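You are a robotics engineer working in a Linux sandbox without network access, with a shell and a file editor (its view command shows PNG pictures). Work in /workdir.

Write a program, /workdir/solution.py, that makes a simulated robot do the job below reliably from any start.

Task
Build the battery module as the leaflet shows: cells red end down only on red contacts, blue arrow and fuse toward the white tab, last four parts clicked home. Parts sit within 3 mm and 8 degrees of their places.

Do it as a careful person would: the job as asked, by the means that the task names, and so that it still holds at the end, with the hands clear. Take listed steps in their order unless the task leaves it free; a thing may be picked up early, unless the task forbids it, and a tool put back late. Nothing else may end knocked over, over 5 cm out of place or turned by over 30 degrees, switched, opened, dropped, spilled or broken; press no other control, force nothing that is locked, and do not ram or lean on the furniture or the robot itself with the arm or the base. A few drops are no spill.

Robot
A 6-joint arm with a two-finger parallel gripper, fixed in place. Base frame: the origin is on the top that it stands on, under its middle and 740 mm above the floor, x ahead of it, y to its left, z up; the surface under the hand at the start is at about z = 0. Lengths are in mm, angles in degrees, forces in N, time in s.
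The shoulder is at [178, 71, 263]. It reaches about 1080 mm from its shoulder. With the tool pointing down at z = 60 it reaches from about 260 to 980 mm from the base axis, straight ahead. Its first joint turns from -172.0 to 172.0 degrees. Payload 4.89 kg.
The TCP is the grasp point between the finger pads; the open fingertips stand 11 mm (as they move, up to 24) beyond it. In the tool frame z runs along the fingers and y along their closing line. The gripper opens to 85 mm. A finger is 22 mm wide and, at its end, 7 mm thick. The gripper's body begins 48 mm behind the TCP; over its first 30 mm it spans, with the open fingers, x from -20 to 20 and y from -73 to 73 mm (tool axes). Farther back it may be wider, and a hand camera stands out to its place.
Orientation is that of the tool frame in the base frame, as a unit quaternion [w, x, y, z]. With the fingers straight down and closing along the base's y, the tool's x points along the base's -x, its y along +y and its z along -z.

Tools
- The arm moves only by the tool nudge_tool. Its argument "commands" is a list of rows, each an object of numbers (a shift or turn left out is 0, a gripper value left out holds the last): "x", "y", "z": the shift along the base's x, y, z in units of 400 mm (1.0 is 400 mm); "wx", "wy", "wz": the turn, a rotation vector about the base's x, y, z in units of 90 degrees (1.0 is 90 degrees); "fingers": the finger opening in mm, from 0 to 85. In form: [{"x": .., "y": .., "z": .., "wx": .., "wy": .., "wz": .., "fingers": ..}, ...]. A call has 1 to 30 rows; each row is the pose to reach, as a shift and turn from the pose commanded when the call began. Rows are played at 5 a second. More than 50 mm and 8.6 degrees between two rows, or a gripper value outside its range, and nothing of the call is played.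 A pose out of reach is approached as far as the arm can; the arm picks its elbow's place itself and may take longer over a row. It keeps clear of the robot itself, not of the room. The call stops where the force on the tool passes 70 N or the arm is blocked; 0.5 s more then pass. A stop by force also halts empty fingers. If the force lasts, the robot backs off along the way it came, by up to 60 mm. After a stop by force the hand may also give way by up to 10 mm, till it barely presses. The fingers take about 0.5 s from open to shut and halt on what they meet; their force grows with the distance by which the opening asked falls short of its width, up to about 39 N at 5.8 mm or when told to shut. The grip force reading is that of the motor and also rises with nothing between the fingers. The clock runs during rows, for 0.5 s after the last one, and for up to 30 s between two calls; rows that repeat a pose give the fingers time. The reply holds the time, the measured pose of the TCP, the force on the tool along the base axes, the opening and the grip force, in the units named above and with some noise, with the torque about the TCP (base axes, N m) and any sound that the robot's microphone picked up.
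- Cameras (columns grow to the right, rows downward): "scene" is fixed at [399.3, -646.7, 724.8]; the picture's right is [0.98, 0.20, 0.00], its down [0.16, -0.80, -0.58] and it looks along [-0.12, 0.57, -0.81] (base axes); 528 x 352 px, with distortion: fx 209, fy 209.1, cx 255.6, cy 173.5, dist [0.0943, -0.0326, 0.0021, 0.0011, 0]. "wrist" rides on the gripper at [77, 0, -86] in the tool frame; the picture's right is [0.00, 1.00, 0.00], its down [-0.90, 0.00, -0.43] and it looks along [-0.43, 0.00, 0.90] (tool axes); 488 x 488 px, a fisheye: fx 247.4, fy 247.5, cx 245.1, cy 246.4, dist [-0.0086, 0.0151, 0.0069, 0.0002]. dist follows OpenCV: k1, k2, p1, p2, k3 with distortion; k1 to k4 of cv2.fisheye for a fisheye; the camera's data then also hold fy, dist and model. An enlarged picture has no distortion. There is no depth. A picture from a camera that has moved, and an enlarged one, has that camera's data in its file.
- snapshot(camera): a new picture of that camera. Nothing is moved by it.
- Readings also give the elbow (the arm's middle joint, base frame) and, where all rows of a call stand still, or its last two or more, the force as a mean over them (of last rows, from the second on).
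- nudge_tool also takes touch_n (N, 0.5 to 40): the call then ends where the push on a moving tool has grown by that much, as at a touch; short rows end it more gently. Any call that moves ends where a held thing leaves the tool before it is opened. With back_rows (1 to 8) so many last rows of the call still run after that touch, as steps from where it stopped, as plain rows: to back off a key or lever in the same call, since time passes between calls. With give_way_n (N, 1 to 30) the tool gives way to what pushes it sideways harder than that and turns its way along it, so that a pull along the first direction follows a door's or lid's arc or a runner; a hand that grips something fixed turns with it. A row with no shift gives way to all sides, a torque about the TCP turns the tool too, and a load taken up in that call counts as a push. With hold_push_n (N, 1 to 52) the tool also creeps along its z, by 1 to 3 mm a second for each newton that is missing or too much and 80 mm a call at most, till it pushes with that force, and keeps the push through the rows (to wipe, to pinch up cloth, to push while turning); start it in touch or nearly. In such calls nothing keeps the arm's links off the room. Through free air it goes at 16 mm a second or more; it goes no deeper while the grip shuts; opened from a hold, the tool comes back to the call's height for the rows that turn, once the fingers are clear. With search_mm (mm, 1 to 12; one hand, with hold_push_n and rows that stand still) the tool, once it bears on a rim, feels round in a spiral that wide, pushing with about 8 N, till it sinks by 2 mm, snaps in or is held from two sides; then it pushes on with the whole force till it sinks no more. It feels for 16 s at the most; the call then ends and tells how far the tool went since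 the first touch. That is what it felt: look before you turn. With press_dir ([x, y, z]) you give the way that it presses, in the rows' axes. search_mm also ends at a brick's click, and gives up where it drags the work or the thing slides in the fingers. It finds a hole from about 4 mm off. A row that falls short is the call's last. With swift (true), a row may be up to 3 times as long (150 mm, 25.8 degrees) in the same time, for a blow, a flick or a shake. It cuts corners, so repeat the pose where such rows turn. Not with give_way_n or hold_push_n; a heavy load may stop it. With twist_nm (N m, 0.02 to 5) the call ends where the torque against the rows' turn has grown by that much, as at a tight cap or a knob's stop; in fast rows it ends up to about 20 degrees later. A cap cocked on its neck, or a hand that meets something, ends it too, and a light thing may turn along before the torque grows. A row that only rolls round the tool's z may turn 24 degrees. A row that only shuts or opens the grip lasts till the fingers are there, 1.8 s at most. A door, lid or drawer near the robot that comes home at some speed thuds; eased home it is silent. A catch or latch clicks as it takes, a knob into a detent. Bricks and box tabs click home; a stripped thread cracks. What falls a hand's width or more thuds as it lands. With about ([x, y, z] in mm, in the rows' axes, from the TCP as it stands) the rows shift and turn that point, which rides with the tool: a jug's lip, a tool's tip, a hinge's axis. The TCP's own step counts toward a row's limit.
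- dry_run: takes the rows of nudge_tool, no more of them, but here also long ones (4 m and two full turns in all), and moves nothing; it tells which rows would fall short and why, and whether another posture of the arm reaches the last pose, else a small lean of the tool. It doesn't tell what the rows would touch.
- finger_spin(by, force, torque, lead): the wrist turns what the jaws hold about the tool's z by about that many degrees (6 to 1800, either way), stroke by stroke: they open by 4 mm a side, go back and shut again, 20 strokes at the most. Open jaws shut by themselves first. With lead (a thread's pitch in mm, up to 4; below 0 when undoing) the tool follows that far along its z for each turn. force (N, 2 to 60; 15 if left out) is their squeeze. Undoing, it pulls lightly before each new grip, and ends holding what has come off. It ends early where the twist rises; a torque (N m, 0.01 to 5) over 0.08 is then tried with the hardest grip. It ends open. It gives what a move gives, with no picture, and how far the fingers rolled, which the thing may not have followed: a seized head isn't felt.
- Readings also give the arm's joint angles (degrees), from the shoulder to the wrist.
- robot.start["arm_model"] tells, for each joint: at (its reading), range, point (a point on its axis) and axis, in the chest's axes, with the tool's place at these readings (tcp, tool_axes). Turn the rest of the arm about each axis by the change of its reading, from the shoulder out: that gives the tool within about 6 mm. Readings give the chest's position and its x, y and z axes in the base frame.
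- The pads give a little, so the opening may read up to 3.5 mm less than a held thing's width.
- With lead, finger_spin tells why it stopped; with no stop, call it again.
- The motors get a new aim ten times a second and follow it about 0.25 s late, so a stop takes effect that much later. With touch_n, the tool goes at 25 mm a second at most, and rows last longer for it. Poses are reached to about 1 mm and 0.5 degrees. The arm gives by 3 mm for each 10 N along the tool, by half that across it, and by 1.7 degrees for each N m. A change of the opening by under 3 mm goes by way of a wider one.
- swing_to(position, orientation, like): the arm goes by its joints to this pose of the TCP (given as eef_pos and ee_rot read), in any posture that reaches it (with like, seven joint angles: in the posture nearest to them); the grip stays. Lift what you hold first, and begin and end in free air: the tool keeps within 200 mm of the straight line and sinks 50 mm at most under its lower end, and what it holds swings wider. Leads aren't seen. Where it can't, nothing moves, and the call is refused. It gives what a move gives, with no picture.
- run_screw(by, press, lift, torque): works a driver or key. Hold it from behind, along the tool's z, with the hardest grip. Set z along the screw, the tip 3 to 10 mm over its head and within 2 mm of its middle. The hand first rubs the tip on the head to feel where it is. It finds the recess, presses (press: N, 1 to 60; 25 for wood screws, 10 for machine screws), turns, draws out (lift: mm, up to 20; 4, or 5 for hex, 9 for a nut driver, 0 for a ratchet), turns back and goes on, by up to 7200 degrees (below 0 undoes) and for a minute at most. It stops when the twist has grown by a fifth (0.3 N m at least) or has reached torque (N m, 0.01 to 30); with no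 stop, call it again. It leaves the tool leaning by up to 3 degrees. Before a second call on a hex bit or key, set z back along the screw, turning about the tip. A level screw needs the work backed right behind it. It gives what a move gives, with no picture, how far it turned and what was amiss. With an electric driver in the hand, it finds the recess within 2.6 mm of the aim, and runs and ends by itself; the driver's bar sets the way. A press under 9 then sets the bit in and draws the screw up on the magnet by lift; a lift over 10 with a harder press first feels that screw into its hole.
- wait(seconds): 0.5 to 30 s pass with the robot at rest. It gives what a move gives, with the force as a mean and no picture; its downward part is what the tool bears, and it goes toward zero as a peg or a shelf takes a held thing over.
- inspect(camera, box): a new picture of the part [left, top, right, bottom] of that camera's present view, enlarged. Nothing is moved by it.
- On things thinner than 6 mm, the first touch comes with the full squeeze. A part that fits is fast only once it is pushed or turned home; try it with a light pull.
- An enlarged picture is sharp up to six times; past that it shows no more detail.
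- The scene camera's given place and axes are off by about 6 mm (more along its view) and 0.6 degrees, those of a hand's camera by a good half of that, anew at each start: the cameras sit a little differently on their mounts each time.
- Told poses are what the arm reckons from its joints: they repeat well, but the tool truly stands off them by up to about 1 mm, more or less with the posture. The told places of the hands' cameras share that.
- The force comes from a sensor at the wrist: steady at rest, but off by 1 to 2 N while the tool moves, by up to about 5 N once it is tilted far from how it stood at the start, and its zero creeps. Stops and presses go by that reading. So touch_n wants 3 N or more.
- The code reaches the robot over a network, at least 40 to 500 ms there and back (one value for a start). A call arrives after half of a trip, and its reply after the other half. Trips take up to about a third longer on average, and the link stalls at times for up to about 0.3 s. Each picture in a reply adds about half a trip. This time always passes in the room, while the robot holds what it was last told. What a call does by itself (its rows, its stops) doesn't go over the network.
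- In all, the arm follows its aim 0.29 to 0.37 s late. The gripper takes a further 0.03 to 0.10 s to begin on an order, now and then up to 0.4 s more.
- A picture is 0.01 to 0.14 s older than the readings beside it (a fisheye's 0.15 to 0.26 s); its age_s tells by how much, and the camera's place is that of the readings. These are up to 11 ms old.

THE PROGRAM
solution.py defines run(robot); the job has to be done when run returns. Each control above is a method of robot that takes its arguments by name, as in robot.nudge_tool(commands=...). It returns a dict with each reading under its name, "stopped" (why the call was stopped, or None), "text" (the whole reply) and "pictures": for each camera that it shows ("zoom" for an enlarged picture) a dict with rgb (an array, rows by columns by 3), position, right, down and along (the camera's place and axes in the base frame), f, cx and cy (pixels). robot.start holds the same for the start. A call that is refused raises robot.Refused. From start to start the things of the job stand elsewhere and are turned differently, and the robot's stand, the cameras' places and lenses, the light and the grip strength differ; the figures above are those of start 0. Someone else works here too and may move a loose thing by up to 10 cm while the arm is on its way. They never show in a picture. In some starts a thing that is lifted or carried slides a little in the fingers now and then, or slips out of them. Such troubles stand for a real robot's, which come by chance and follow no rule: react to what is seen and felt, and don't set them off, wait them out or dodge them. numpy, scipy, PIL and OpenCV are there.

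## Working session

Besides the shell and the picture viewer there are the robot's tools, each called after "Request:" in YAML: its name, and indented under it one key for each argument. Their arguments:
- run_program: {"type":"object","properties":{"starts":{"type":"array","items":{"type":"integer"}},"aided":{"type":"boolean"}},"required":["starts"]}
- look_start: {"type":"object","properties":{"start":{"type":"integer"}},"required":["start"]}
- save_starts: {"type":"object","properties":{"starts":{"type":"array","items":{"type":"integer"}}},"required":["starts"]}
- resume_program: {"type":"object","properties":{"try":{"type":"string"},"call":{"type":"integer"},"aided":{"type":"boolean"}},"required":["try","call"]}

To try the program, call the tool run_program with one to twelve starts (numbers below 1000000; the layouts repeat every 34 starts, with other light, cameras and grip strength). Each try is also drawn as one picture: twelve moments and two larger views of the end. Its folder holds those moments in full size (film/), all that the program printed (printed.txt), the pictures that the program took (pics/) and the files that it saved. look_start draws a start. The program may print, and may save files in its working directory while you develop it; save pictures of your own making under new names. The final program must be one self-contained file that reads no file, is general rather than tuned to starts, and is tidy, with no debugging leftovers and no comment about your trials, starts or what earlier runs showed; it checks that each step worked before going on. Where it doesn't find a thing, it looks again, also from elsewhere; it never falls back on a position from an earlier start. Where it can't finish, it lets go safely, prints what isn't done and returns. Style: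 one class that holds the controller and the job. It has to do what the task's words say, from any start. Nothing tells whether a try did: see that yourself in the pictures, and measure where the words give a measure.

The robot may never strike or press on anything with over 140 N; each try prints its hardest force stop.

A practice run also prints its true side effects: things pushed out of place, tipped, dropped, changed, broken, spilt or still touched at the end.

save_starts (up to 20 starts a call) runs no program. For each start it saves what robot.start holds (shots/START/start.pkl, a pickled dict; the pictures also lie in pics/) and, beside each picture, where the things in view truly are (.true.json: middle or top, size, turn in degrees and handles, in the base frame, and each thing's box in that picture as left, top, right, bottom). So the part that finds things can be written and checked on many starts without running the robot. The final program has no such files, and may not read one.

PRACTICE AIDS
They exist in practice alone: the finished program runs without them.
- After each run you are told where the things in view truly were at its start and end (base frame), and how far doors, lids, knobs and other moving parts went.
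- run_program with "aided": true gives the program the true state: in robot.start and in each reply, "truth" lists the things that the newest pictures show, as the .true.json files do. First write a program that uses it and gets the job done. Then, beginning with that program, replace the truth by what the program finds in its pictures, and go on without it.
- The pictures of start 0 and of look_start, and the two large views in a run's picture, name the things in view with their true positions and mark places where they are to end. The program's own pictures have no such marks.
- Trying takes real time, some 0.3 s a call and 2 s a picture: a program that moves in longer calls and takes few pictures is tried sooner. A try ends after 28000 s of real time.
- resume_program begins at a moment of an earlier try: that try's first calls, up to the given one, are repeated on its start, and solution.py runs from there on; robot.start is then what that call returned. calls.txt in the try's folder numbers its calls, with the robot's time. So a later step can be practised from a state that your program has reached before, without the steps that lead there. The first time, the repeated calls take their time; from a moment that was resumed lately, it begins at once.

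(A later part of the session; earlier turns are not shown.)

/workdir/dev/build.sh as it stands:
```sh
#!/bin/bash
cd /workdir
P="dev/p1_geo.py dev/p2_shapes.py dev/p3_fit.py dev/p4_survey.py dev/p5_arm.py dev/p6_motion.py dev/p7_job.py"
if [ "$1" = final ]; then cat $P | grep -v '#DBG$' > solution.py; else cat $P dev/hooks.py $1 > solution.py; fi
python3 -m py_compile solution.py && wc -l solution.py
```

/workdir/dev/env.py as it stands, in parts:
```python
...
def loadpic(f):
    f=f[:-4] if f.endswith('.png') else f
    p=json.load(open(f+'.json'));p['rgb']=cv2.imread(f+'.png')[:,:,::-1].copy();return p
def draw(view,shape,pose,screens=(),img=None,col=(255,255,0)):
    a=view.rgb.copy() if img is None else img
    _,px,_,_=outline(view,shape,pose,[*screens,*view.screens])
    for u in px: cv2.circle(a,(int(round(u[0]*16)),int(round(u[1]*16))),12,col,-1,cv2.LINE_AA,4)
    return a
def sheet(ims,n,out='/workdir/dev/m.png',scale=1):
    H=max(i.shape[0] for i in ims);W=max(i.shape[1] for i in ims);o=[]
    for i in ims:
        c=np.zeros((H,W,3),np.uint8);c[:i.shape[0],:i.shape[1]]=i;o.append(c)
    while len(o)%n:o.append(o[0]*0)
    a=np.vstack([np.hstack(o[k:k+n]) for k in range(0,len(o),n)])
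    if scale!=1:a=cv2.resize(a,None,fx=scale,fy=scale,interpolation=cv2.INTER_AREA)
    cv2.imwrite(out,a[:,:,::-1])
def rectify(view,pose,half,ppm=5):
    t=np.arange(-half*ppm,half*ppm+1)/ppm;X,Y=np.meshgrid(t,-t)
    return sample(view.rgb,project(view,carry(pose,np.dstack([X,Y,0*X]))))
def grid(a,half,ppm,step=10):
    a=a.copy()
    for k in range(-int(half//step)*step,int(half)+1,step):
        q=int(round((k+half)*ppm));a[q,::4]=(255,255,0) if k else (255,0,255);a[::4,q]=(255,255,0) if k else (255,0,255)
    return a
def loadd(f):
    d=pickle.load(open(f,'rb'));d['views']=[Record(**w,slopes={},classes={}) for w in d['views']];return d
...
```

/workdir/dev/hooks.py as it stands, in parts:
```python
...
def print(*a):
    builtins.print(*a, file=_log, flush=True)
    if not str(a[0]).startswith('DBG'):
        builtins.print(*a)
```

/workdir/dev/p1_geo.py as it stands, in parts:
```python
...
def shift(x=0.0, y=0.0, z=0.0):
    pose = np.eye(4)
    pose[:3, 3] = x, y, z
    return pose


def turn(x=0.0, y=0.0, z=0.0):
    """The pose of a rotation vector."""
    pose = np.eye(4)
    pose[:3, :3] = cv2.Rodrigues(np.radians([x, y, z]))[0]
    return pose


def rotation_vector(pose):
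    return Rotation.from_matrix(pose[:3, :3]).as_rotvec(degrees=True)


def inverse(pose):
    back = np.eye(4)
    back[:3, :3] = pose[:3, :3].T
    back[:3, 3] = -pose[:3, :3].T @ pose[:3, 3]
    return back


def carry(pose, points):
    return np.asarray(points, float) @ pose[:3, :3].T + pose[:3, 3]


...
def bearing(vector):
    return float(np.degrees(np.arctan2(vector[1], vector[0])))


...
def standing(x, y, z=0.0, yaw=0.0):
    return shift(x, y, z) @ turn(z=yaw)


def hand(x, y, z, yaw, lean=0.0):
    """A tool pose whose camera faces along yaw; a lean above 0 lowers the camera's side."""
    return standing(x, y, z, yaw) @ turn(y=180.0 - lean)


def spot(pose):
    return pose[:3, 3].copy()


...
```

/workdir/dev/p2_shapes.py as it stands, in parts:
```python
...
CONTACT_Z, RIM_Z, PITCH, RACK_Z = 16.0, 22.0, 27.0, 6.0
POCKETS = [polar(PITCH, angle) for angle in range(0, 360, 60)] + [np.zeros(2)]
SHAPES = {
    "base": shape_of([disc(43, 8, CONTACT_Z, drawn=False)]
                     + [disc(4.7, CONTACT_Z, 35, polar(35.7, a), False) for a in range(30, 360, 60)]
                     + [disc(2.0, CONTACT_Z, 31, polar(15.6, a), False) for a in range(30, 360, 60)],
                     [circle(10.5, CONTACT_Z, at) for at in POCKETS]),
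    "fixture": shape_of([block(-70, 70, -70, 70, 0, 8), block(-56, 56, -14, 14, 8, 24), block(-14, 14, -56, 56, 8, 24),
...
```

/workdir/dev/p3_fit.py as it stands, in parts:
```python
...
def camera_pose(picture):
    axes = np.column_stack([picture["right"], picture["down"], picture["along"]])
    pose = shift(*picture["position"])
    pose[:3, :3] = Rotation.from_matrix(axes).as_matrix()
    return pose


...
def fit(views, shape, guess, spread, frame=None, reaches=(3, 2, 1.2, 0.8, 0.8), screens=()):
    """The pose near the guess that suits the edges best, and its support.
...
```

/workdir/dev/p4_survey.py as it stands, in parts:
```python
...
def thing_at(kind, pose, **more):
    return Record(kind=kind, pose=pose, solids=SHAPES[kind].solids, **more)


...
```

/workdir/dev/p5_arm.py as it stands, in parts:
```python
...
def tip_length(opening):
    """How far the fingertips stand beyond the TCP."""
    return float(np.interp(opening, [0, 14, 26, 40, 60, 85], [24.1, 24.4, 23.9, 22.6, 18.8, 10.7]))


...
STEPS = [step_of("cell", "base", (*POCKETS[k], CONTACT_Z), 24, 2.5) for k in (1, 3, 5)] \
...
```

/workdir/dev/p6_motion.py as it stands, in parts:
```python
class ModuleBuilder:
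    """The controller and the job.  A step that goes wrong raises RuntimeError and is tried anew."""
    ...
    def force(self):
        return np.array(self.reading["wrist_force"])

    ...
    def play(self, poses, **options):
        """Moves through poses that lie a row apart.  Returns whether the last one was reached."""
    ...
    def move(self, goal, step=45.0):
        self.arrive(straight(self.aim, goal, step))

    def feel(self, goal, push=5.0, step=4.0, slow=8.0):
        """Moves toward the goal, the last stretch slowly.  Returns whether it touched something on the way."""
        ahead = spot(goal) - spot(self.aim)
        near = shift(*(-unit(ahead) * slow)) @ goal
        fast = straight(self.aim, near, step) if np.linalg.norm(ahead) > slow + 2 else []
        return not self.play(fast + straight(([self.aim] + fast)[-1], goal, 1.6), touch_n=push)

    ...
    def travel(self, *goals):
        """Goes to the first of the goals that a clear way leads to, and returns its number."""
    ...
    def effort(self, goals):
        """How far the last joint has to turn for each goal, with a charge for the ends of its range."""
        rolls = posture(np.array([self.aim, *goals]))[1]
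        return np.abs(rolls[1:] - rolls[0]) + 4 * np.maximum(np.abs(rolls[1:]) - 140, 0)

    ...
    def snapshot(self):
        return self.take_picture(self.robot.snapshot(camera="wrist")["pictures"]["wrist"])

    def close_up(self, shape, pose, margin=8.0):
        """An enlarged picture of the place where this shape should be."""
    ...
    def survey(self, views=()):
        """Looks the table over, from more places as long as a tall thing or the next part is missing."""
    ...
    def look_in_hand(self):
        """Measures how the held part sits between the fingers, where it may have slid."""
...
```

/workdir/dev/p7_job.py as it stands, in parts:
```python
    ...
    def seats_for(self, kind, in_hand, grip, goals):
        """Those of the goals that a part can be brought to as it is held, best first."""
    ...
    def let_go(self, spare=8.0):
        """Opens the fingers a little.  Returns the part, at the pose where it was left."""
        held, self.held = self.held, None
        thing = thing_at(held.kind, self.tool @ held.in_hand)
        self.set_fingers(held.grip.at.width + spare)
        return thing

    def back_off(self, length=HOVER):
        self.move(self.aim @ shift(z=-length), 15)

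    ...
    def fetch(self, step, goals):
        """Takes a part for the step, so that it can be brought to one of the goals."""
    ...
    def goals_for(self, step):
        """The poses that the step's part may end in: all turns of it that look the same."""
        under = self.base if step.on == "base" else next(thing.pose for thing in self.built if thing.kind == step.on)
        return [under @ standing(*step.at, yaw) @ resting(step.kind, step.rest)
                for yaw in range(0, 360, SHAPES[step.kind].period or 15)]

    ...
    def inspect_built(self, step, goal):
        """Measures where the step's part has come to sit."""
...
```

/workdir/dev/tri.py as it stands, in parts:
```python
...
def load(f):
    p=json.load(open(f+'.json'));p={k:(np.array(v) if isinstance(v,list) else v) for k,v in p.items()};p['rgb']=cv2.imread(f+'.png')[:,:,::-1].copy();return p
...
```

View /workdir/dev/m.png

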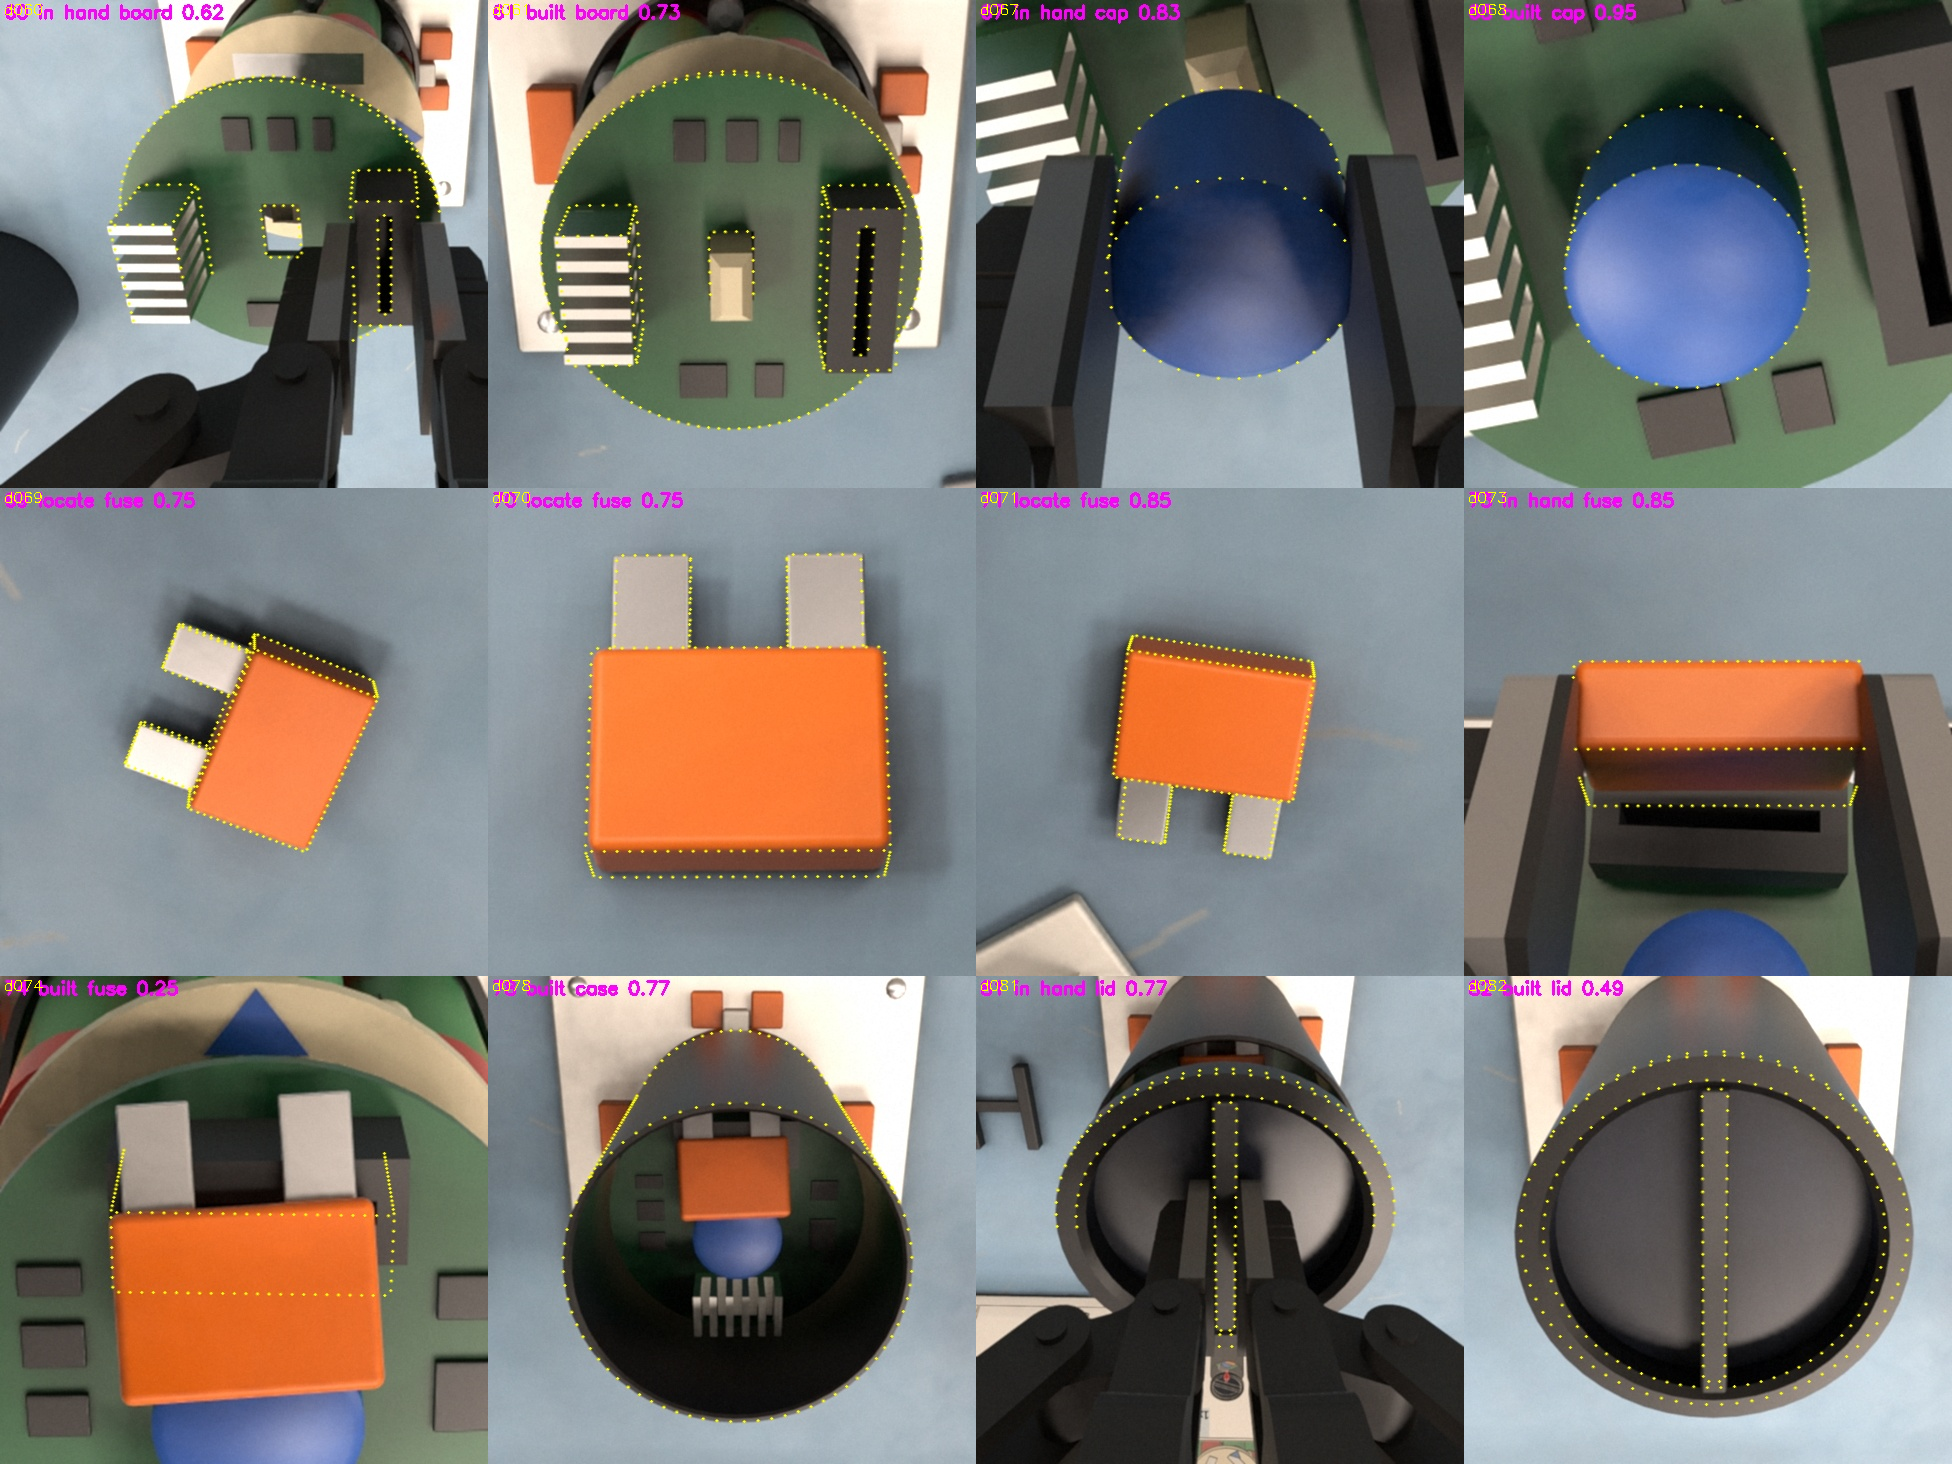

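```bash
cd /workdir; awk '$2>568 && $2<620' runs/013_start0/calls.txt | tr '\n' ';'; echo; head -5 runs/013_start0/log.txt; ls runs/013_start0/pics | tr '\n' ' ' | tail -c 900; ls start0 start0/pics; python3 -c "
import pickle
d=pickle.load(open('shots/0/start.pkl','rb'));print(d.keys());print(d['text'])"
```

```text
387 568.2 s nudge_tool;388 569.9 s nudge_tool;389 570.1 s dry_run;390 571.6 s nudge_tool;391 571.7 s inspect;392 572.1 s dry_run;393 575.3 s nudge_tool;394 575.4 s snapshot;395 575.6 s inspect;396 576.3 s dry_run;397 578.0 s nudge_tool;398 578.1 s inspect;399 580.3 s nudge_tool;400 583.5 s nudge_tool;401 585.0 s nudge_tool;402 586.7 s nudge_tool;403 587.1 s dry_run;404 591.8 s nudge_tool;405 591.9 s snapshot;406 592.0 s inspect;407 594.0 s nudge_tool;408 595.9 s nudge_tool;409 597.5 s nudge_tool;410 599.0 s nudge_tool;411 600.8 s nudge_tool;412 601.1 s dry_run;413 602.6 s nudge_tool;414 602.7 s snapshot;415 602.9 s inspect;416 604.1 s dry_run;417 605.6 s nudge_tool;418 605.8 s inspect;419 607.4 s nudge_tool;420 610.7 s nudge_tool;421 612.2 s nudge_tool;422 614.0 s nudge_tool;423 614.1 s dry_run;424 616.7 s nudge_tool;425 616.8 s inspect;426 618.3 s nudge_tool;
DBG stock [('bus plate', 283, -86, 0.83)] missing {}
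DBG cal 0.98 [ 449.3 -259.     0. ] 89.97173388971984 [ 0.  -2.7  6.3] [-0.2 -0.1 -0. ]
DBG stock [('bus plate', 284, -88, 0.84)] missing {}
DBG 1 t53 locate cell 0.92 [ 425.8 -374.8   32.4] tilt 0.0 [0.92, 0.54]
DBG grip cell lean 0 room 3.0 suits True open 40
on 429_zoom.png 437_zoom.json 437_zoom.png 440_wrist.json 440_wrist.png 441_zoom.json 441_zoom.png 444_zoom.json 444_zoom.png 451_wrist.json 451_wrist.png 452_zoom.json 452_zoom.png 461_wrist.json 461_wrist.png 462_zoom.json 462_zoom.png 465_zoom.json 465_zoom.png 472_zoom.json 472_zoom.png 486_zoom.json 486_zoom.png 489_wrist.json 489_wrist.png 490_zoom.json 490_zoom.png 493_zoom.json 493_zoom.png 501_wrist.json 501_wrist.png 504_wrist.json 504_wrist.png 507_wrist.json 507_wrist.png 511_wrist.json 511_wrist.png 512_zoom.json 512_zoom.png 515_zoom.json 515_zoom.png 522_zoom.json 522_zoom.png 536_zoom.json 536_zoom.png 539_wrist.json 539_wrist.png 540_zoom.json 540_zoom.png 543_zoom.json 543_zoom.png 550_zoom.json 550_zoom.png 561_zoom.json 561_zoom.png 564_wrist.json 564_wrist.png 565_zoom.json 565_zoom.png 568_zoom.json 568_zoom.png 575_zoom.json 575_zoom.png 584_zoom.json 584_zoom.png start0:
pics

start0/pics:
000_scene.json
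000_scene.png
000_wrist.json
000_wrist.png
dict_keys(['stopped', 'text', 'time', 'eef_pos', 'ee_rot', 'wrist_force', 'wrist_torque', 'finger_gap', 'gripper_force', 'joint angles', 'elbow', 'chest position', 'chest axes', 'pictures', 'arm_model'])
time: 0.0
eef_pos: [382.8, -276.6, 310.7]
ee_rot: [0.0, 0.0, 1.0, 0.0]
wrist_force: [0.0, 0.0, 0.0]
wrist_torque: [0.0, 0.0, 0.0]
finger_gap: 85.2
gripper_force: 0.0
joint angles: [-59.0, -9.0, 0.0, 118.4, 109.4, 90.0, -59.0]
elbow: [31.9, 59.9, 683.0]
chest position: [-0.0, 0.1, 262.9]
chest axes: [[1.0, 0.0, 0.0], [0.0, 1.0, 0.0], [0.0, 0.0, 1.0]]
```

```bash
cd /workdir; python3 - <<'E'
import json
for t in json.load(open('shots/0/pics/000_scene.true.json')) if False else []: print(t)
import glob
f=glob.glob('shots/0/**/*scene.true.json',recursive=True)[0]
d=json.load(open(f))
for t in (d if isinstance(d,list) else d['things']): print({k:v for k,v in t.items() if k!='box'})
E
cat > /tmp/a.py <<'E'
exec(open('/workdir/dev/env.py').read())
R='/workdir/runs/013_start0/'
d=loadd(R+'d082.pkl');p=loadpic(R+'pics/584_zoom')
print(inverse(camera_pose(p))@d['views'][0].pose)
d=loadd(R+'d073.pkl');v=d['views'][0]
h=d['held'];ims=[]
for r in (-12,-6,0,6,12):
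    piv=d['tool']@h.grip.pivot
    g=piv@turn(y=r)@inverse(piv)@d['tool']@h.in_hand
    pose,s=fit([v],SHAPES['fuse'],g,[2,.4,2,.4,6,.5],piv,(3,2,1.2,.8,.8))
    print(r,round(s,2),rotation_vector(inverse(d['tool'])@pose@inverse(h.in_hand)),spot(inverse(d['tool'])@pose)-spot(h.in_hand))
    ims.append(draw(v,SHAPES['fuse'],pose))
d=loadd(R+'d068.pkl');b=loadd(R+'d061.pkl')
ims.append(grid(rectify(d['views'][0],b['pose']@shift(25,0,17),20,12),20,12,5))
ims.append(grid(rectify(b['views'][0],b['pose']@shift(25,0,17),20,12),20,12,5))
ims.append(grid(rectify(v,b['pose']@shift(25,0,17),20,12),20,12,5))
sheet(ims[1:],4)
E
python3 /tmp/a.py
```

```text
{'name': 'green battery cell', 'centre': [849.0, -414.0, 33.0], 'size': [26.0, 26.0, 65.0], 'yaw': 20.0, 'tilt': 0, 'foot_top_z': [0.0, 65.0]}
{'name': 'green battery cell', 'centre': [705.0, -135.0, 39.0], 'size': [26.0, 26.0, 65.0], 'yaw': 153.0, 'tilt': 0, 'foot_top_z': [6.0, 71.0]}
{'name': 'green battery cell', 'centre': [559.0, -341.0, 33.0], 'size': [26.0, 26.0, 65.0], 'yaw': -110.0, 'tilt': 0, 'foot_top_z': [0.0, 65.0]}
{'name': 'green battery cell', 'centre': [426.0, -375.0, 33.0], 'size': [26.0, 26.0, 65.0], 'yaw': -34.0, 'tilt': 0, 'foot_top_z': [0.0, 65.0]}
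{'name': 'green battery cell', 'centre': [721.0, -75.0, 39.0], 'size': [26.0, 26.0, 65.0], 'yaw': -138.0, 'tilt': 0, 'foot_top_z': [6.0, 71.0]}
{'name': 'green battery cell', 'centre': [669.0, -84.0, 39.0], 'size': [26.0, 26.0, 65.0], 'yaw': -115.0, 'tilt': 0, 'foot_top_z': [6.0, 71.0]}
{'name': 'green battery cell', 'centre': [618.0, -93.0, 39.0], 'size': [26.0, 26.0, 65.0], 'yaw': -92.0, 'tilt': 0, 'foot_top_z': [6.0, 71.0]}
{'name': 'bus plate', 'centre': [288.0, -94.0, 27.0], 'size': [80.0, 80.0, 54.0], 'yaw': -65.0, 'tilt': 0, 'foot_top_z': [0.0, 54.0]}
{'name': 'spacer sleeve', 'centre': [379.0, -119.0, 13.0], 'size': [32.0, 32.0, 26.0], 'yaw': 22.0, 'tilt': 0, 'foot_top_z': [0.0, 26.0]}
{'name': 'guard board', 'centre': [303.0, -393.0, 10.0], 'size': [77.0, 75.0, 20.0], 'yaw': 107.0, 'tilt': 0, 'foot_top_z': [0.0, 20.0]}
{'name': 'retainer cap', 'centre': [120.0, -272.0, 9.0], 'size': [25.0, 25.0, 18.0], 'yaw': 162.0, 'tilt': 0, 'foot_top_z': [0.0, 18.0]}
{'name': 'orange fuse', 'centre': [273.0, -219.0, 5.0], 'size': [29.0, 9.0, 33.0], 'yaw': 128.0, 'tilt': 90, 'foot_top_z': [0.0, 9.0]}
{'name': 'module case', 'centre': [585.0, -448.0, 68.0], 'size': [86.0, 86.0, 136.0], 'yaw': -93.0, 'tilt': 0, 'foot_top_z': [0.0, 136.0]}
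{'name': 'module lid', 'centre': [168.0, -379.0, 7.0], 'size': [86.0, 86.0, 14.0], 'yaw': -84.0, 'tilt': 0, 'foot_top_z': [0.0, 14.0]}
{'name': 'contact base', 'centre': [450.0, -256.0, 22.0], 'size': [86.0, 93.0, 28.0], 'yaw': 180.0, 'tilt': 0, 'foot_top_z': [8.0, 36.0]}
{'name': 'board rest', 'centre': [300.0, -310.0, 5.0], 'size': [48.0, 60.0, 9.0], 'yaw': 180.0, 'tilt': 0, 'foot_top_z': [0.0, 9.0]}
[[ 1.    0.   -0.    0.01]
 [-0.    1.    0.   -2.67]
 [ 0.   -0.    1.    6.33]
 [ 0.    0.    0.    1.  ]]
-12 0.84 [ 0.01 -4.23 -0.05] [-2.05  0.13 -1.07]
-6 0.86 [ 0.01 -4.03 -0.05] [-1.99  0.13 -0.96]
0 0.93 [0.08 0.89 0.02] [-1.42  0.4   2.98]
6 0.94 [0.08 0.96 0.01] [-1.37  0.4   2.97]
12 0.61 [ 0.04  4.36 -0.09] [1.22 0.01 0.91]
```

View /workdir/dev/m.png

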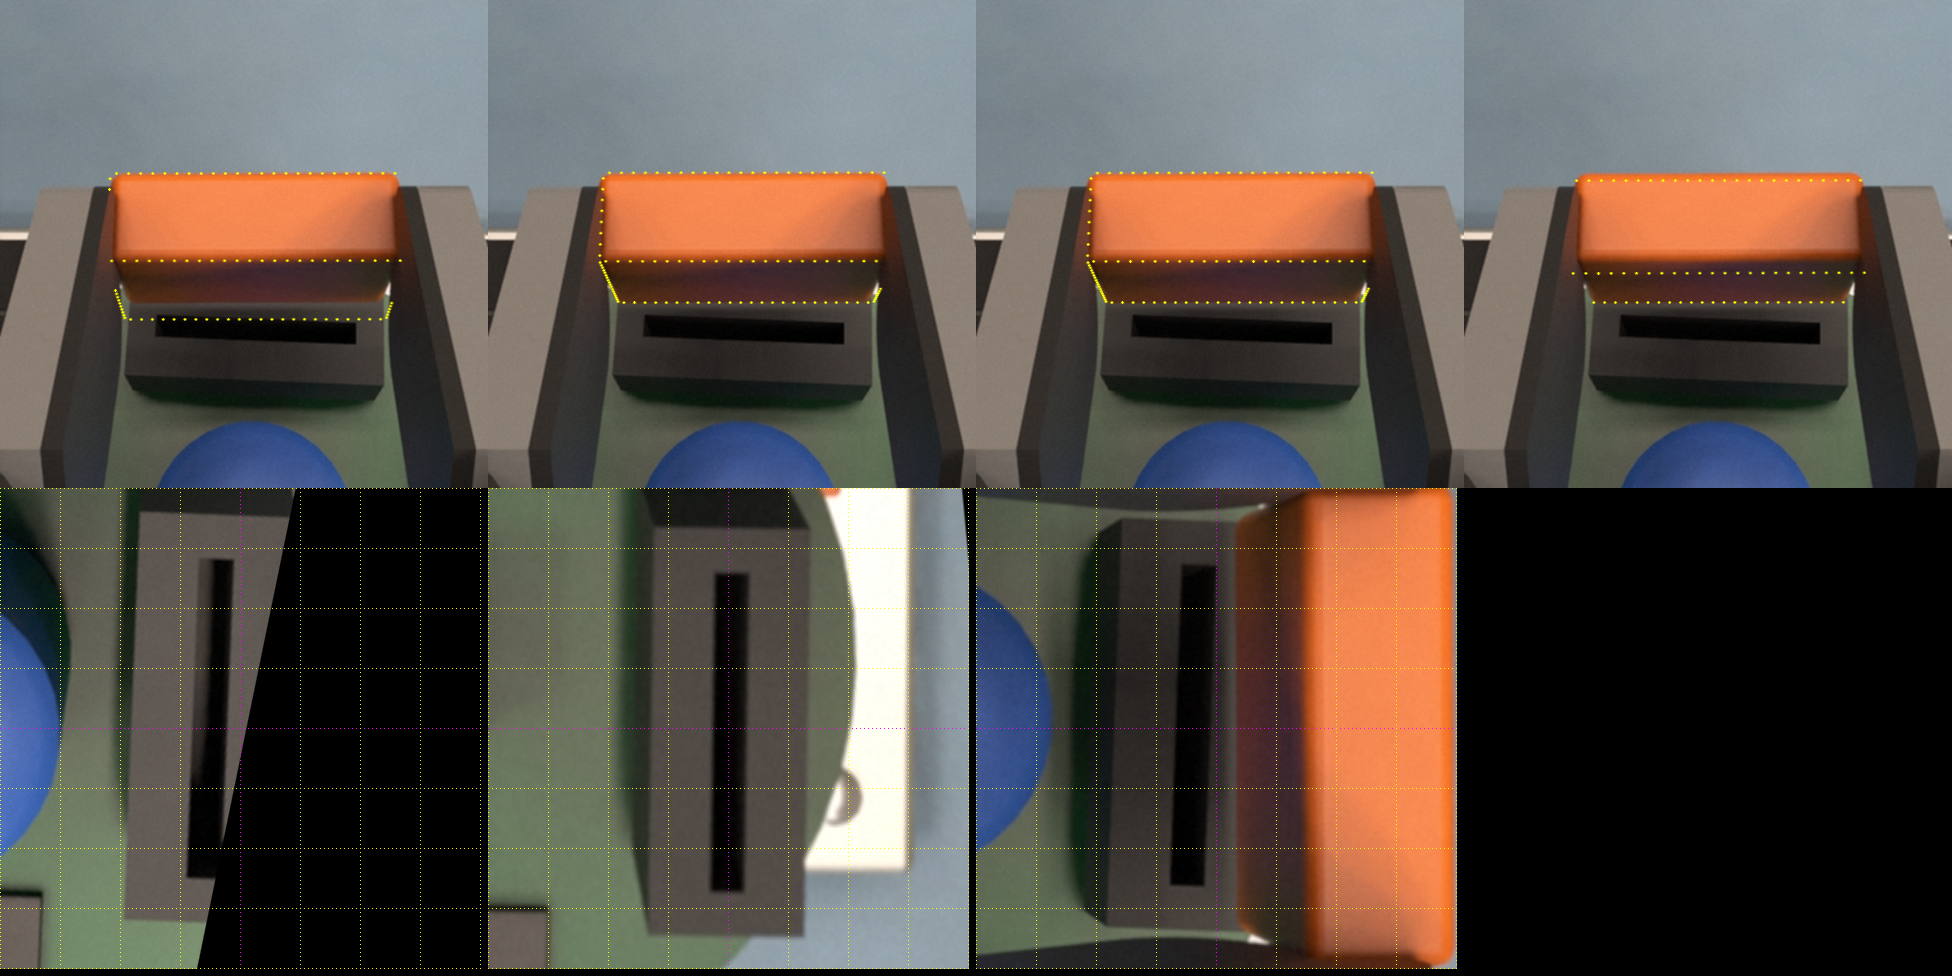

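```bash
cd /workdir; cat >> dev/hooks.py <<'E'
_build = ModuleBuilder.build
def _bd(self, step):
    state = {k: v for k, v in vars(self).items() if k not in ('robot', 'reading', 'chart', 'lens')}
    pickle.dump(state, open(f'state{len(self.built):02d}.pkl', 'wb'))
    print('DBG STEP', len(self.built), step.kind, 't', self.reading['time'])
    return _build(self, step)
ModuleBuilder.build = _bd
KNOWN = ('time', 'eef_pos', 'ee_rot', 'wrist_', 'finger_gap', 'gripper_force', 'joint angles', 'elbow', 'chest')
def extra(reading):
    return [l[:110] for l in reading['text'].split('\n') if not l.startswith(KNOWN)]
def truth(self, *names):
    r = self.robot.snapshot(camera='scene')
    print('DBG truth', [(t['name'], t['centre'], t['yaw'], t['tilt']) for t in r.get('truth', []) if any(n in t['name'] for n in names)])
E
cat > dev/x1.py <<'E'

def curve(self, tool, top, limit, step=0.6):
    z = top
    while z > -22:
        self.play([shift(z=z) @ tool] * 2)
        print('DBG c', round(z, 1), spot(self.tool) - spot(tool), self.force, np.round(self.reading['wrist_torque'], 2).tolist(), extra(self.reading))
        if self.force[2] > limit:
            break
        z -= step * (1 if self.force[2] < 3 else 2)
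    self.play([shift(z=self.tool[2, 3] - tool[2, 3]) @ tool] * 3)
    print('DBG eased', spot(self.tool) - spot(tool), self.force, extra(self.reading))

def _look(self):
    held, shape = self.held, SHAPES[self.held.kind]
    view = self.close_up(shape, self.tool @ held.in_hand)
    pose, support = fit([view], shape, self.tool @ held.in_hand, [2, 0.4, 2, 0.4, 3, 0.5], self.tool @ held.grip.pivot, (2, 2, 1.2, 0.8, 0.8))
    self.debug('in hand', held.kind, [view], pose, support, (), spot(inverse(self.tool) @ pose) - spot(held.in_hand), rotation_vector(inverse(self.tool) @ pose @ inverse(held.in_hand)))
    held.in_hand = inverse(self.tool) @ pose
ModuleBuilder.look_in_hand = _look

def run(robot):
    start = dict(robot.start)
    start['pictures'] = robot.snapshot(camera='wrist')['pictures']
    robot.start = start
    self = ModuleBuilder(robot)
    self.mount_error = shift(0.01, -2.67, 6.33) @ turn(-0.2, -0.1, 0)
    self.base = standing(449.3, -259.0, 0, 89.97)
    self.steps = list(STEPS[10:])
    self.built = [thing_at('cell', self.base @ standing(*p, CONTACT_Z)) for p in POCKETS]
    for n in (53, 57, 61):
        d = pickle.load(open(f'/workdir/runs/013_start0/d{n:03d}.pkl', 'rb'))
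        self.built.append(thing_at(d['kind'], d['pose']))
    self.fixed = [thing_at('fixture', self.base)]
    self.survey()
    names = ('plate', 'sleeve', 'board', 'cap', 'fuse', 'case', 'lid', 'base')
    truth(self, *names)
    for step, top in zip(self.steps, (14, 14, 14, 14)):
        print('DBG STEP', step.kind)
        goals = self.goals_for(step)
        self.fetch(step, goals)
        held = self.held
        seats = self.seats_for(step.kind, held.in_hand, held.grip, goals)
        goal = seats[self.travel(*(shift(z=step.entry + 12) @ seat @ inverse(held.in_hand) for seat in seats))]
        self.look_in_hand()
        tool = goal @ inverse(held.in_hand)
        self.move(shift(z=step.entry) @ tool, 15)
        if step.kind == 'case':
            print('DBG', self.feel(shift(z=top) @ tool, 5))
        curve(self, tool, top, 50 if step.kind != 'fuse' else 14)
        truth(self, *names)
        self.look_in_hand()
        thing = self.let_go(6.0)
        self.back_off(30)
        truth(self, *names)
        if step.kind == 'fuse':
            self.inspect_built(step, goal)
            tp = carry(goal, [0, 0, 33])
            self.opening = 10.0
            gs = [hand(*tp[:2], tp[2] + tip_length(10), bearing(goal[:3, 0]) + c) for c in (0, 180)]
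            g = gs[int(np.argmin(self.effort(gs)))]
            self.travel(shift(z=20) @ g)
            curve(self, g, 9, 45)
            self.back_off(20)
        self.built.append(self.inspect_built(step, goal))
        if step.kind == 'cap':
            self.built[9] = self.inspect_built(STEPS[9], self.built[9].pose)
        truth(self, *names)
E
dev/build.sh dev/x1.py
```

```text
1526 solution.py
```

Request:
resume_program:
  try: "013_start0"
  call: 391
  aided: true

```text
start 0: the program crashed; ended at 703 s after 109 calls; force stops 0; side effects: none; picture: runs/014_start0/film.png
truly, at the start (base frame, mm): green battery cell middle [849.0, -414.0, 33.0], turned 20.0 degrees; green battery cell middle [705.0, -135.0, 39.0], turned 153.0 degrees; green battery cell middle [559.0, -341.0, 33.0], turned -110.0 degrees; green battery cell middle [426.0, -375.0, 33.0], turned -34.0 degrees; green battery cell middle [721.0, -75.0, 39.0], turned -138.0 degrees; green battery cell middle [669.0, -84.0, 39.0], turned -115.0 degrees; green battery cell middle [618.0, -93.0, 39.0], turned -92.0 degrees; bus plate middle [288.0, -94.0, 27.0], turned -65.0 degrees; spacer sleeve middle [379.0, -119.0, 13.0], turned 22.0 degrees; guard board middle [303.0, -393.0, 10.0], turned 107.0 degrees; retainer cap middle [120.0, -272.0, 9.0], turned 162.0 degrees; orange fuse middle [273.0, -219.0, 5.0], turned 128.0 degrees; module case middle [585.0, -448.0, 68.0], turned -93.0 degrees; module lid middle [168.0, -379.0, 7.0], turned -84.0 degrees; contact base middle [450.0, -256.0, 22.0], turned 180.0 degrees; board rest middle [300.0, -310.0, 5.0], turned 180.0 degrees
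truly, at the end (base frame, mm): green battery cell middle [450.0, -234.0, 48.0], turned 148.0 degrees; green battery cell middle [451.0, -288.0, 48.0], turned -103.0 degrees; green battery cell middle [427.0, -247.0, 48.0], turned -23.0 degrees; green battery cell middle [474.0, -274.0, 48.0], turned -79.0 degrees; green battery cell middle [428.0, -274.0, 48.0], turned -102.0 degrees; bus plate middle [450.0, -259.0, 100.0], turned -179.0 degrees; spacer sleeve middle [450.0, -258.0, 98.0], turned 25.0 degrees; guard board middle [447.0, -171.0, 21.0], turned 174.0 degrees; retainer cap middle [544.0, -186.0, 9.0], turned 14.0 degrees; orange fuse middle [266.0, -222.0, 5.0], turned 145.0 degrees; module case middle [585.0, -448.0, 68.0], turned -93.0 degrees; module lid middle [168.0, -379.0, 7.0], turned -84.0 degrees; board rest middle [300.0, -310.0, 5.0], turned 180.0 degrees; fuse block middle [195.0, -245.0, 9.0], turned 180.0 degrees; contact base middle [450.0, -257.0, 22.0], turned -179.0 degrees; module leaflet middle [292.0, -576.0, 133.0], turned 179.0 degrees
Traceback (most recent call last):
  File "solution.py", line 1499, in run
    self.fetch(step, goals)
    ~~~~~~~~~~^^^^^^^^^^^^^
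  File "solution.py", line 1301, in fetch
    if self.take(thing, goals):
       ~~~~~~~~~^^^^^^^^^^^^^^
  File "solution.py", line 1194, in take
    self.squeeze(thing, grip)
    ~~~~~~~~~~~~^^^^^^^^^^^^^
  File "solution.py", line 1428, in _sq
    _squeeze(self, thing, grip)
    ~~~~~~~~^^^^^^^^^^^^^^^^^^^
  File "solution.py", line 1172, in squeeze
    raise RuntimeError(f"the fingers missed the {thing.kind}")
RuntimeError: the fingers missed the fuse
```

```bash
cd /workdir; cut -c1-260 runs/014_start0/log.txt
```

```text
DBG stock [] missing {}
DBG truth [('bus plate', [450.0, -259.0, 100.0], -180.0, 0), ('spacer sleeve', [451.0, -260.0, 98.0], 24.0, 0), ('guard board', [451.0, -259.0, 121.0], 180.0, 0), ('retainer cap', [120.0, -272.0, 9.0], 162.0, 0), ('orange fuse', [273.0, -219.0, 5.0], 128.0, 90
DBG STEP cap
DBG 1 t589 locate cap 0.87 [ 119.4 -270.3    9. ] tilt 0.0 [0.87]
DBG grip cap lean -15 room 2.09 suits False open 39
DBG 2 t592 locate cap 0.88 [ 119.5 -270.2    9. ] tilt 0.0 [0.88]
DBG squeeze gap 24.8 F [ 0.1 -0.3  0.2] off [-0.8  0.1  0.4]
DBG 3 t607 in hand cap 0.81 [ 629.7 -288.4   52.4] tilt 1.1 [-0.7  1.1  1.1] [-0.1 -1.  -0.1]
DBG 4 t618 locate cap 0.91 [ 629.3 -289.1    9. ] tilt 0.0 [0.91]
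DBG grip cap lean 0 room 3.0 suits True open 39
DBG 5 t621 locate cap 0.87 [ 629.4 -289.2    9. ] tilt 0.0 [0.87]
DBG squeeze gap 24.8 F [-0.4 -0.1 -0.2] off [-0.6  0.2 -0.8]
DBG 6 t633 in hand cap 0.51 [ 449.9 -257.4  151.1] tilt 0.8 [0.2 0.5 1.6] [-0.   0.4 -0. ]
DBG c 14 [-0.1  0.3 14.2] [ 0.1  0.3 -0.4] [-0.05, 0.01, 0.03] ["joints allow a turn about the tool's z of: [220.0, -120.0]"]
DBG c 13.4 [-0.1  0.3 14.1] [ 0.4  0.2 -0.2] [-0.04, 0.07, 0.02] ["joints allow a turn about the tool's z of: [220.0, -120.0]"]
DBG c 12.8 [ 0.   0.2 12.7] [0. 0. 0.] [0.0, 0.01, 0.04] ["joints allow a turn about the tool's z of: [220.0, -120.0]"]
DBG c 12.2 [ 0.   0.1 12.7] [-0.1 -0.2 -0.4] [0.02, 0.0, 0.05] ["joints allow a turn about the tool's z of: [220.0, -120.0]"]
DBG c 11.6 [ 0.   0.2 11.8] [ 0.   0.  -0.3] [-0.02, -0.01, 0.05] ["joints allow a turn about the tool's z of: [220.0, -120.0]"]
DBG c 11.0 [ 0.1  0.4 10.8] [ 0.2  0.4 -0.2] [-0.05, 0.0, 0.03] ["joints allow a turn about the tool's z of: [220.0, -120.0]"]
DBG c 10.4 [ 0.1  0.4 10.8] [ 0.2 -0.2 -0.1] [0.03, 0.01, 0.03] ["joints allow a turn about the tool's z of: [220.0, -120.0]"]
DBG c 9.8 [-0.1  0.4 10. ] [ 0.2 -0.1 -0.5] [-0.02, 0.02, 0.03] ["joints allow a turn about the tool's z of: [220.0, -120.0]"]
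DBG c 9.2 [-0.1  0.4 10. ] [0.4 0.  0. ] [-0.04, 0.07, 0.03] ["joints allow a turn about the tool's z of: [220.0, -120.0]"]
DBG c 8.6 [0.  0.3 8.8] [-0.2 -0.4  0. ] [0.02, 0.0, 0.05] ["joints allow a turn about the tool's z of: [220.0, -120.0]"]
DBG c 8.0 [0.  0.4 7.7] [-0.1 -0.1  0.1] [-0.01, 0.01, 0.04] ["joints allow a turn about the tool's z of: [220.0, -120.0]"]
DBG c 7.4 [0.  0.4 7.7] [-0.4  0.3 -0.1] [-0.06, -0.03, 0.03] ["joints allow a turn about the tool's z of: [220.0, -120.0]"]
DBG c 6.8 [-0.1  0.1  6.6] [-0.2 -0.2 -0.1] [-0.01, -0.01, 0.05] ["joints allow a turn about the tool's z of: [220.0, -120.0]"]
DBG c 6.2 [-0.1  0.1  6.6] [-0.1 -0.1  0.1] [0.0, 0.0, 0.04] ["joints allow a turn about the tool's z of: [220.0, -120.0]"]
DBG c 5.6 [0.1 0.4 5.6] [ 0.2 -0.7 -0.1] [0.08, 0.03, 0.02] ["joints allow a turn about the tool's z of: [220.0, -120.0]"]
DBG c 5.0 [0.1 0.4 5.6] [-0.1 -0.4  0.1] [0.03, 0.0, 0.02] ["joints allow a turn about the tool's z of: [220.0, -120.0]"]
DBG c 4.4 [-0.1  0.2  4.6] [ 0.1 -0.5 -0.2] [0.04, 0.01, 0.03] ["joints allow a turn about the tool's z of: [220.0, -120.0]"]
DBG c 3.8 [0.1 0.1 4. ] [-0.3 -0.6  1.2] [0.04, -0.04, 0.03] ["joints allow a turn about the tool's z of: [220.0, -120.0]"]
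DBG c 3.2 [0.1 0.1 4. ] [ 0.2 -0.4  1.3] [0.03, 0.02, 0.03] ["joints allow a turn about the tool's z of: [220.0, -120.0]"]
DBG c 2.6 [0.1 0.1 3.8] [-0.4  0.   2.4] [-0.06, -0.04, 0.02] ["joints allow a turn about the tool's z of: [220.0, -120.0]"]
DBG c 2.0 [ 0.2 -0.2  3.6] [-0.1  0.1  4.4] [-0.1, 0.05, 0.02] ["joints allow a turn about the tool's z of: [220.0, -120.0]"]
DBG c 0.8 [ 0.2 -0.2  3.6] [-0.3  0.1  4.8] [-0.1, 0.03, 0.03] ["joints allow a turn about the tool's z of: [220.0, -120.0]"]
DBG c -0.4 [ 0.2 -0.5  3.2] [-0.7 -0.6  9.2] [-0.22, 0.09, 0.04] ["joints allow a turn about the tool's z of: [220.0, -120.0]"]
DBG c -1.6 [ 0.3 -0.8  2.9] [-0.8 -0.7 11.4] [-0.29, 0.11, 0.02] ["joints allow a turn about the tool's z of: [220.0, -120.0]"]
DBG c -2.8 [ 0.  -1.1  2.7] [-1.1 -0.6 11.6] [-0.28, 0.09, 0.04] ["joints allow a turn about the tool's z of: [220.0, -120.0]"]
DBG c -4.0 [ 0.  -1.1  2.5] [-1.3 -1.3 14.3] [-0.28, 0.09, 0.02] ["joints allow a turn about the tool's z of: [220.0, -120.0]"]
DBG c -5.2 [ 0.  -1.3  2.4] [-1.6 -0.9 17.2] [-0.29, 0.11, 0.03] ["joints allow a turn about the tool's z of: [220.0, -120.0]"]
DBG c -6.4 [ 0.1 -1.   2.3] [-1.3 -0.3 19.4] [-0.31, 0.15, 0.05] ["joints allow a turn about the tool's z of: [220.0, -120.0]"]
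DBG c -7.6 [ 0.7 -1.3  2.1] [-1.8  1.2 24.6] [-0.4, 0.15, 0.03] ["joints allow a turn about the tool's z of: [220.0, -120.0]"]
DBG c -8.8 [ 0.5 -1.5  2. ] [-1.6  1.3 26.7] [-0.4, 0.03, 0.04] ["joints allow a turn about the tool's z of: [220.0, -120.0]"]
DBG c -10.0 [ 1.  -1.6  1.9] [-2.3  1.3 29.4] [-0.4, 0.14, 0.03] ["joints allow a turn about the tool's z of: [220.0, -120.0]"]
DBG c -11.2 [ 0.8 -2.1  1.8] [-2.2  2.4 31.9] [-0.48, 0.06, 0.04] ["joints allow a turn about the tool's z of: [220.0, -120.0]"]
DBG c -12.4 [ 0.7 -1.9  1.7] [-1.5  1.5 33.9] [-0.48, 0.1, 0.04] ["joints allow a turn about the tool's z of: [220.0, -120.0]"]
DBG c -13.6 [ 0.9 -2.4  1.7] [-1.8  2.3 36.5] [-0.5, 0.13, 0.05] ["joints allow a turn about the tool's z of: [220.0, -120.0]"]
DBG c -14.8 [ 1.  -2.5  1.6] [-2.2  1.8 38.9] [-0.49, 0.08, 0.03] ["joints allow a turn about the tool's z of: [220.0, -120.0]"]
DBG c -16.0 [ 1.1 -2.7  1.5] [-2.5  2.1 41.6] [-0.48, 0.1, 0.03] ["joints allow a turn about the tool's z of: [220.0, -120.0]"]
DBG c -17.2 [ 1.2 -3.   1.5] [-2.6  2.7 44.3] [-0.52, 0.17, 0.04] ["joints allow a turn about the tool's z of: [220.0, -120.0]"]
DBG c -18.4 [ 1.4 -2.8  1.3] [-2.9  1.5 49.2] [-0.55, 0.2, 0.03] ["joints allow a turn about the tool's z of: [220.0, -120.0]"]
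DBG c -19.6 [ 1.6 -3.1  1.3] [-3.7  2.1 51.7] [-0.51, 0.23, 0.02] ["joints allow a turn about the tool's z of: [220.0, -120.0]"]
DBG eased [ 0.  -0.3  3.4] [ 0.9 -2.   4.7] ['mean force: [0.89, -2.35, 5.78]', "joints allow a turn about the tool's z of: [220.0, -120.0]"]
DBG truth [('bus plate', [451.0, -259.0, 100.0], -179.0, 0), ('spacer sleeve', [452.0, -259.0, 98.0], 24.0, 2), ('guard board', [451.0, -259.0, 122.0], -180.0, 4), ('retainer cap', [451.0, -260.0, 127.0], -138.0, 1), ('orange fuse', [273.0, -219.0, 5.0], 128.0
DBG 7 t680 in hand cap 0.83 [ 450.9 -258.6  124.6] tilt 1.8 [-1.2  0.3  0.5] [ 0.  -1.5 -0. ]
DBG truth [('bus plate', [450.0, -259.0, 100.0], -179.0, 0), ('guard board', [451.0, -258.0, 151.0], 180.0, 4), ('retainer cap', [451.0, -258.0, 152.0], -135.0, 2), ('orange fuse', [273.0, -219.0, 5.0], 128.0, 90), ('module case', [585.0, -448.0, 68.0], -93.0,
DBG 8 t685 built cap 0.25 [ 450.3 -258.7  125.1] tilt 0.3 [ 0.6 -0.2  3.3] [0.1 0.2 0. ]
DBG 9 t687 built board 0.09 [ 450.1 -258.6  120.6] tilt 0.3 [-0.2 -0.   0.9] [ 0.1 -0.1  0.2]
DBG truth [('bus plate', [450.0, -259.0, 100.0], -179.0, 0), ('spacer sleeve', [450.0, -258.0, 98.0], 25.0, 0), ('guard board', [447.0, -171.0, 21.0], 174.0, 17), ('retainer cap', [544.0, -186.0, 9.0], 14.0, 0), ('orange fuse', [273.0, -219.0, 5.0], 128.0, 90)
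DBG STEP fuse
DBG 10 t690 locate fuse 0.76 [ 272.9 -218.4    1.6] tilt 89.2 [0.71]
DBG grip fuse lean -45 room 2.12 suits True open 43
DBG 11 t694 locate fuse 0.75 [ 272.2 -218.     4.5] tilt 90.0 [0.75]
DBG squeeze gap 43.2 F [ 0.6  0.7 -0.5] off [ 0.6 -0.1  0.4]
```

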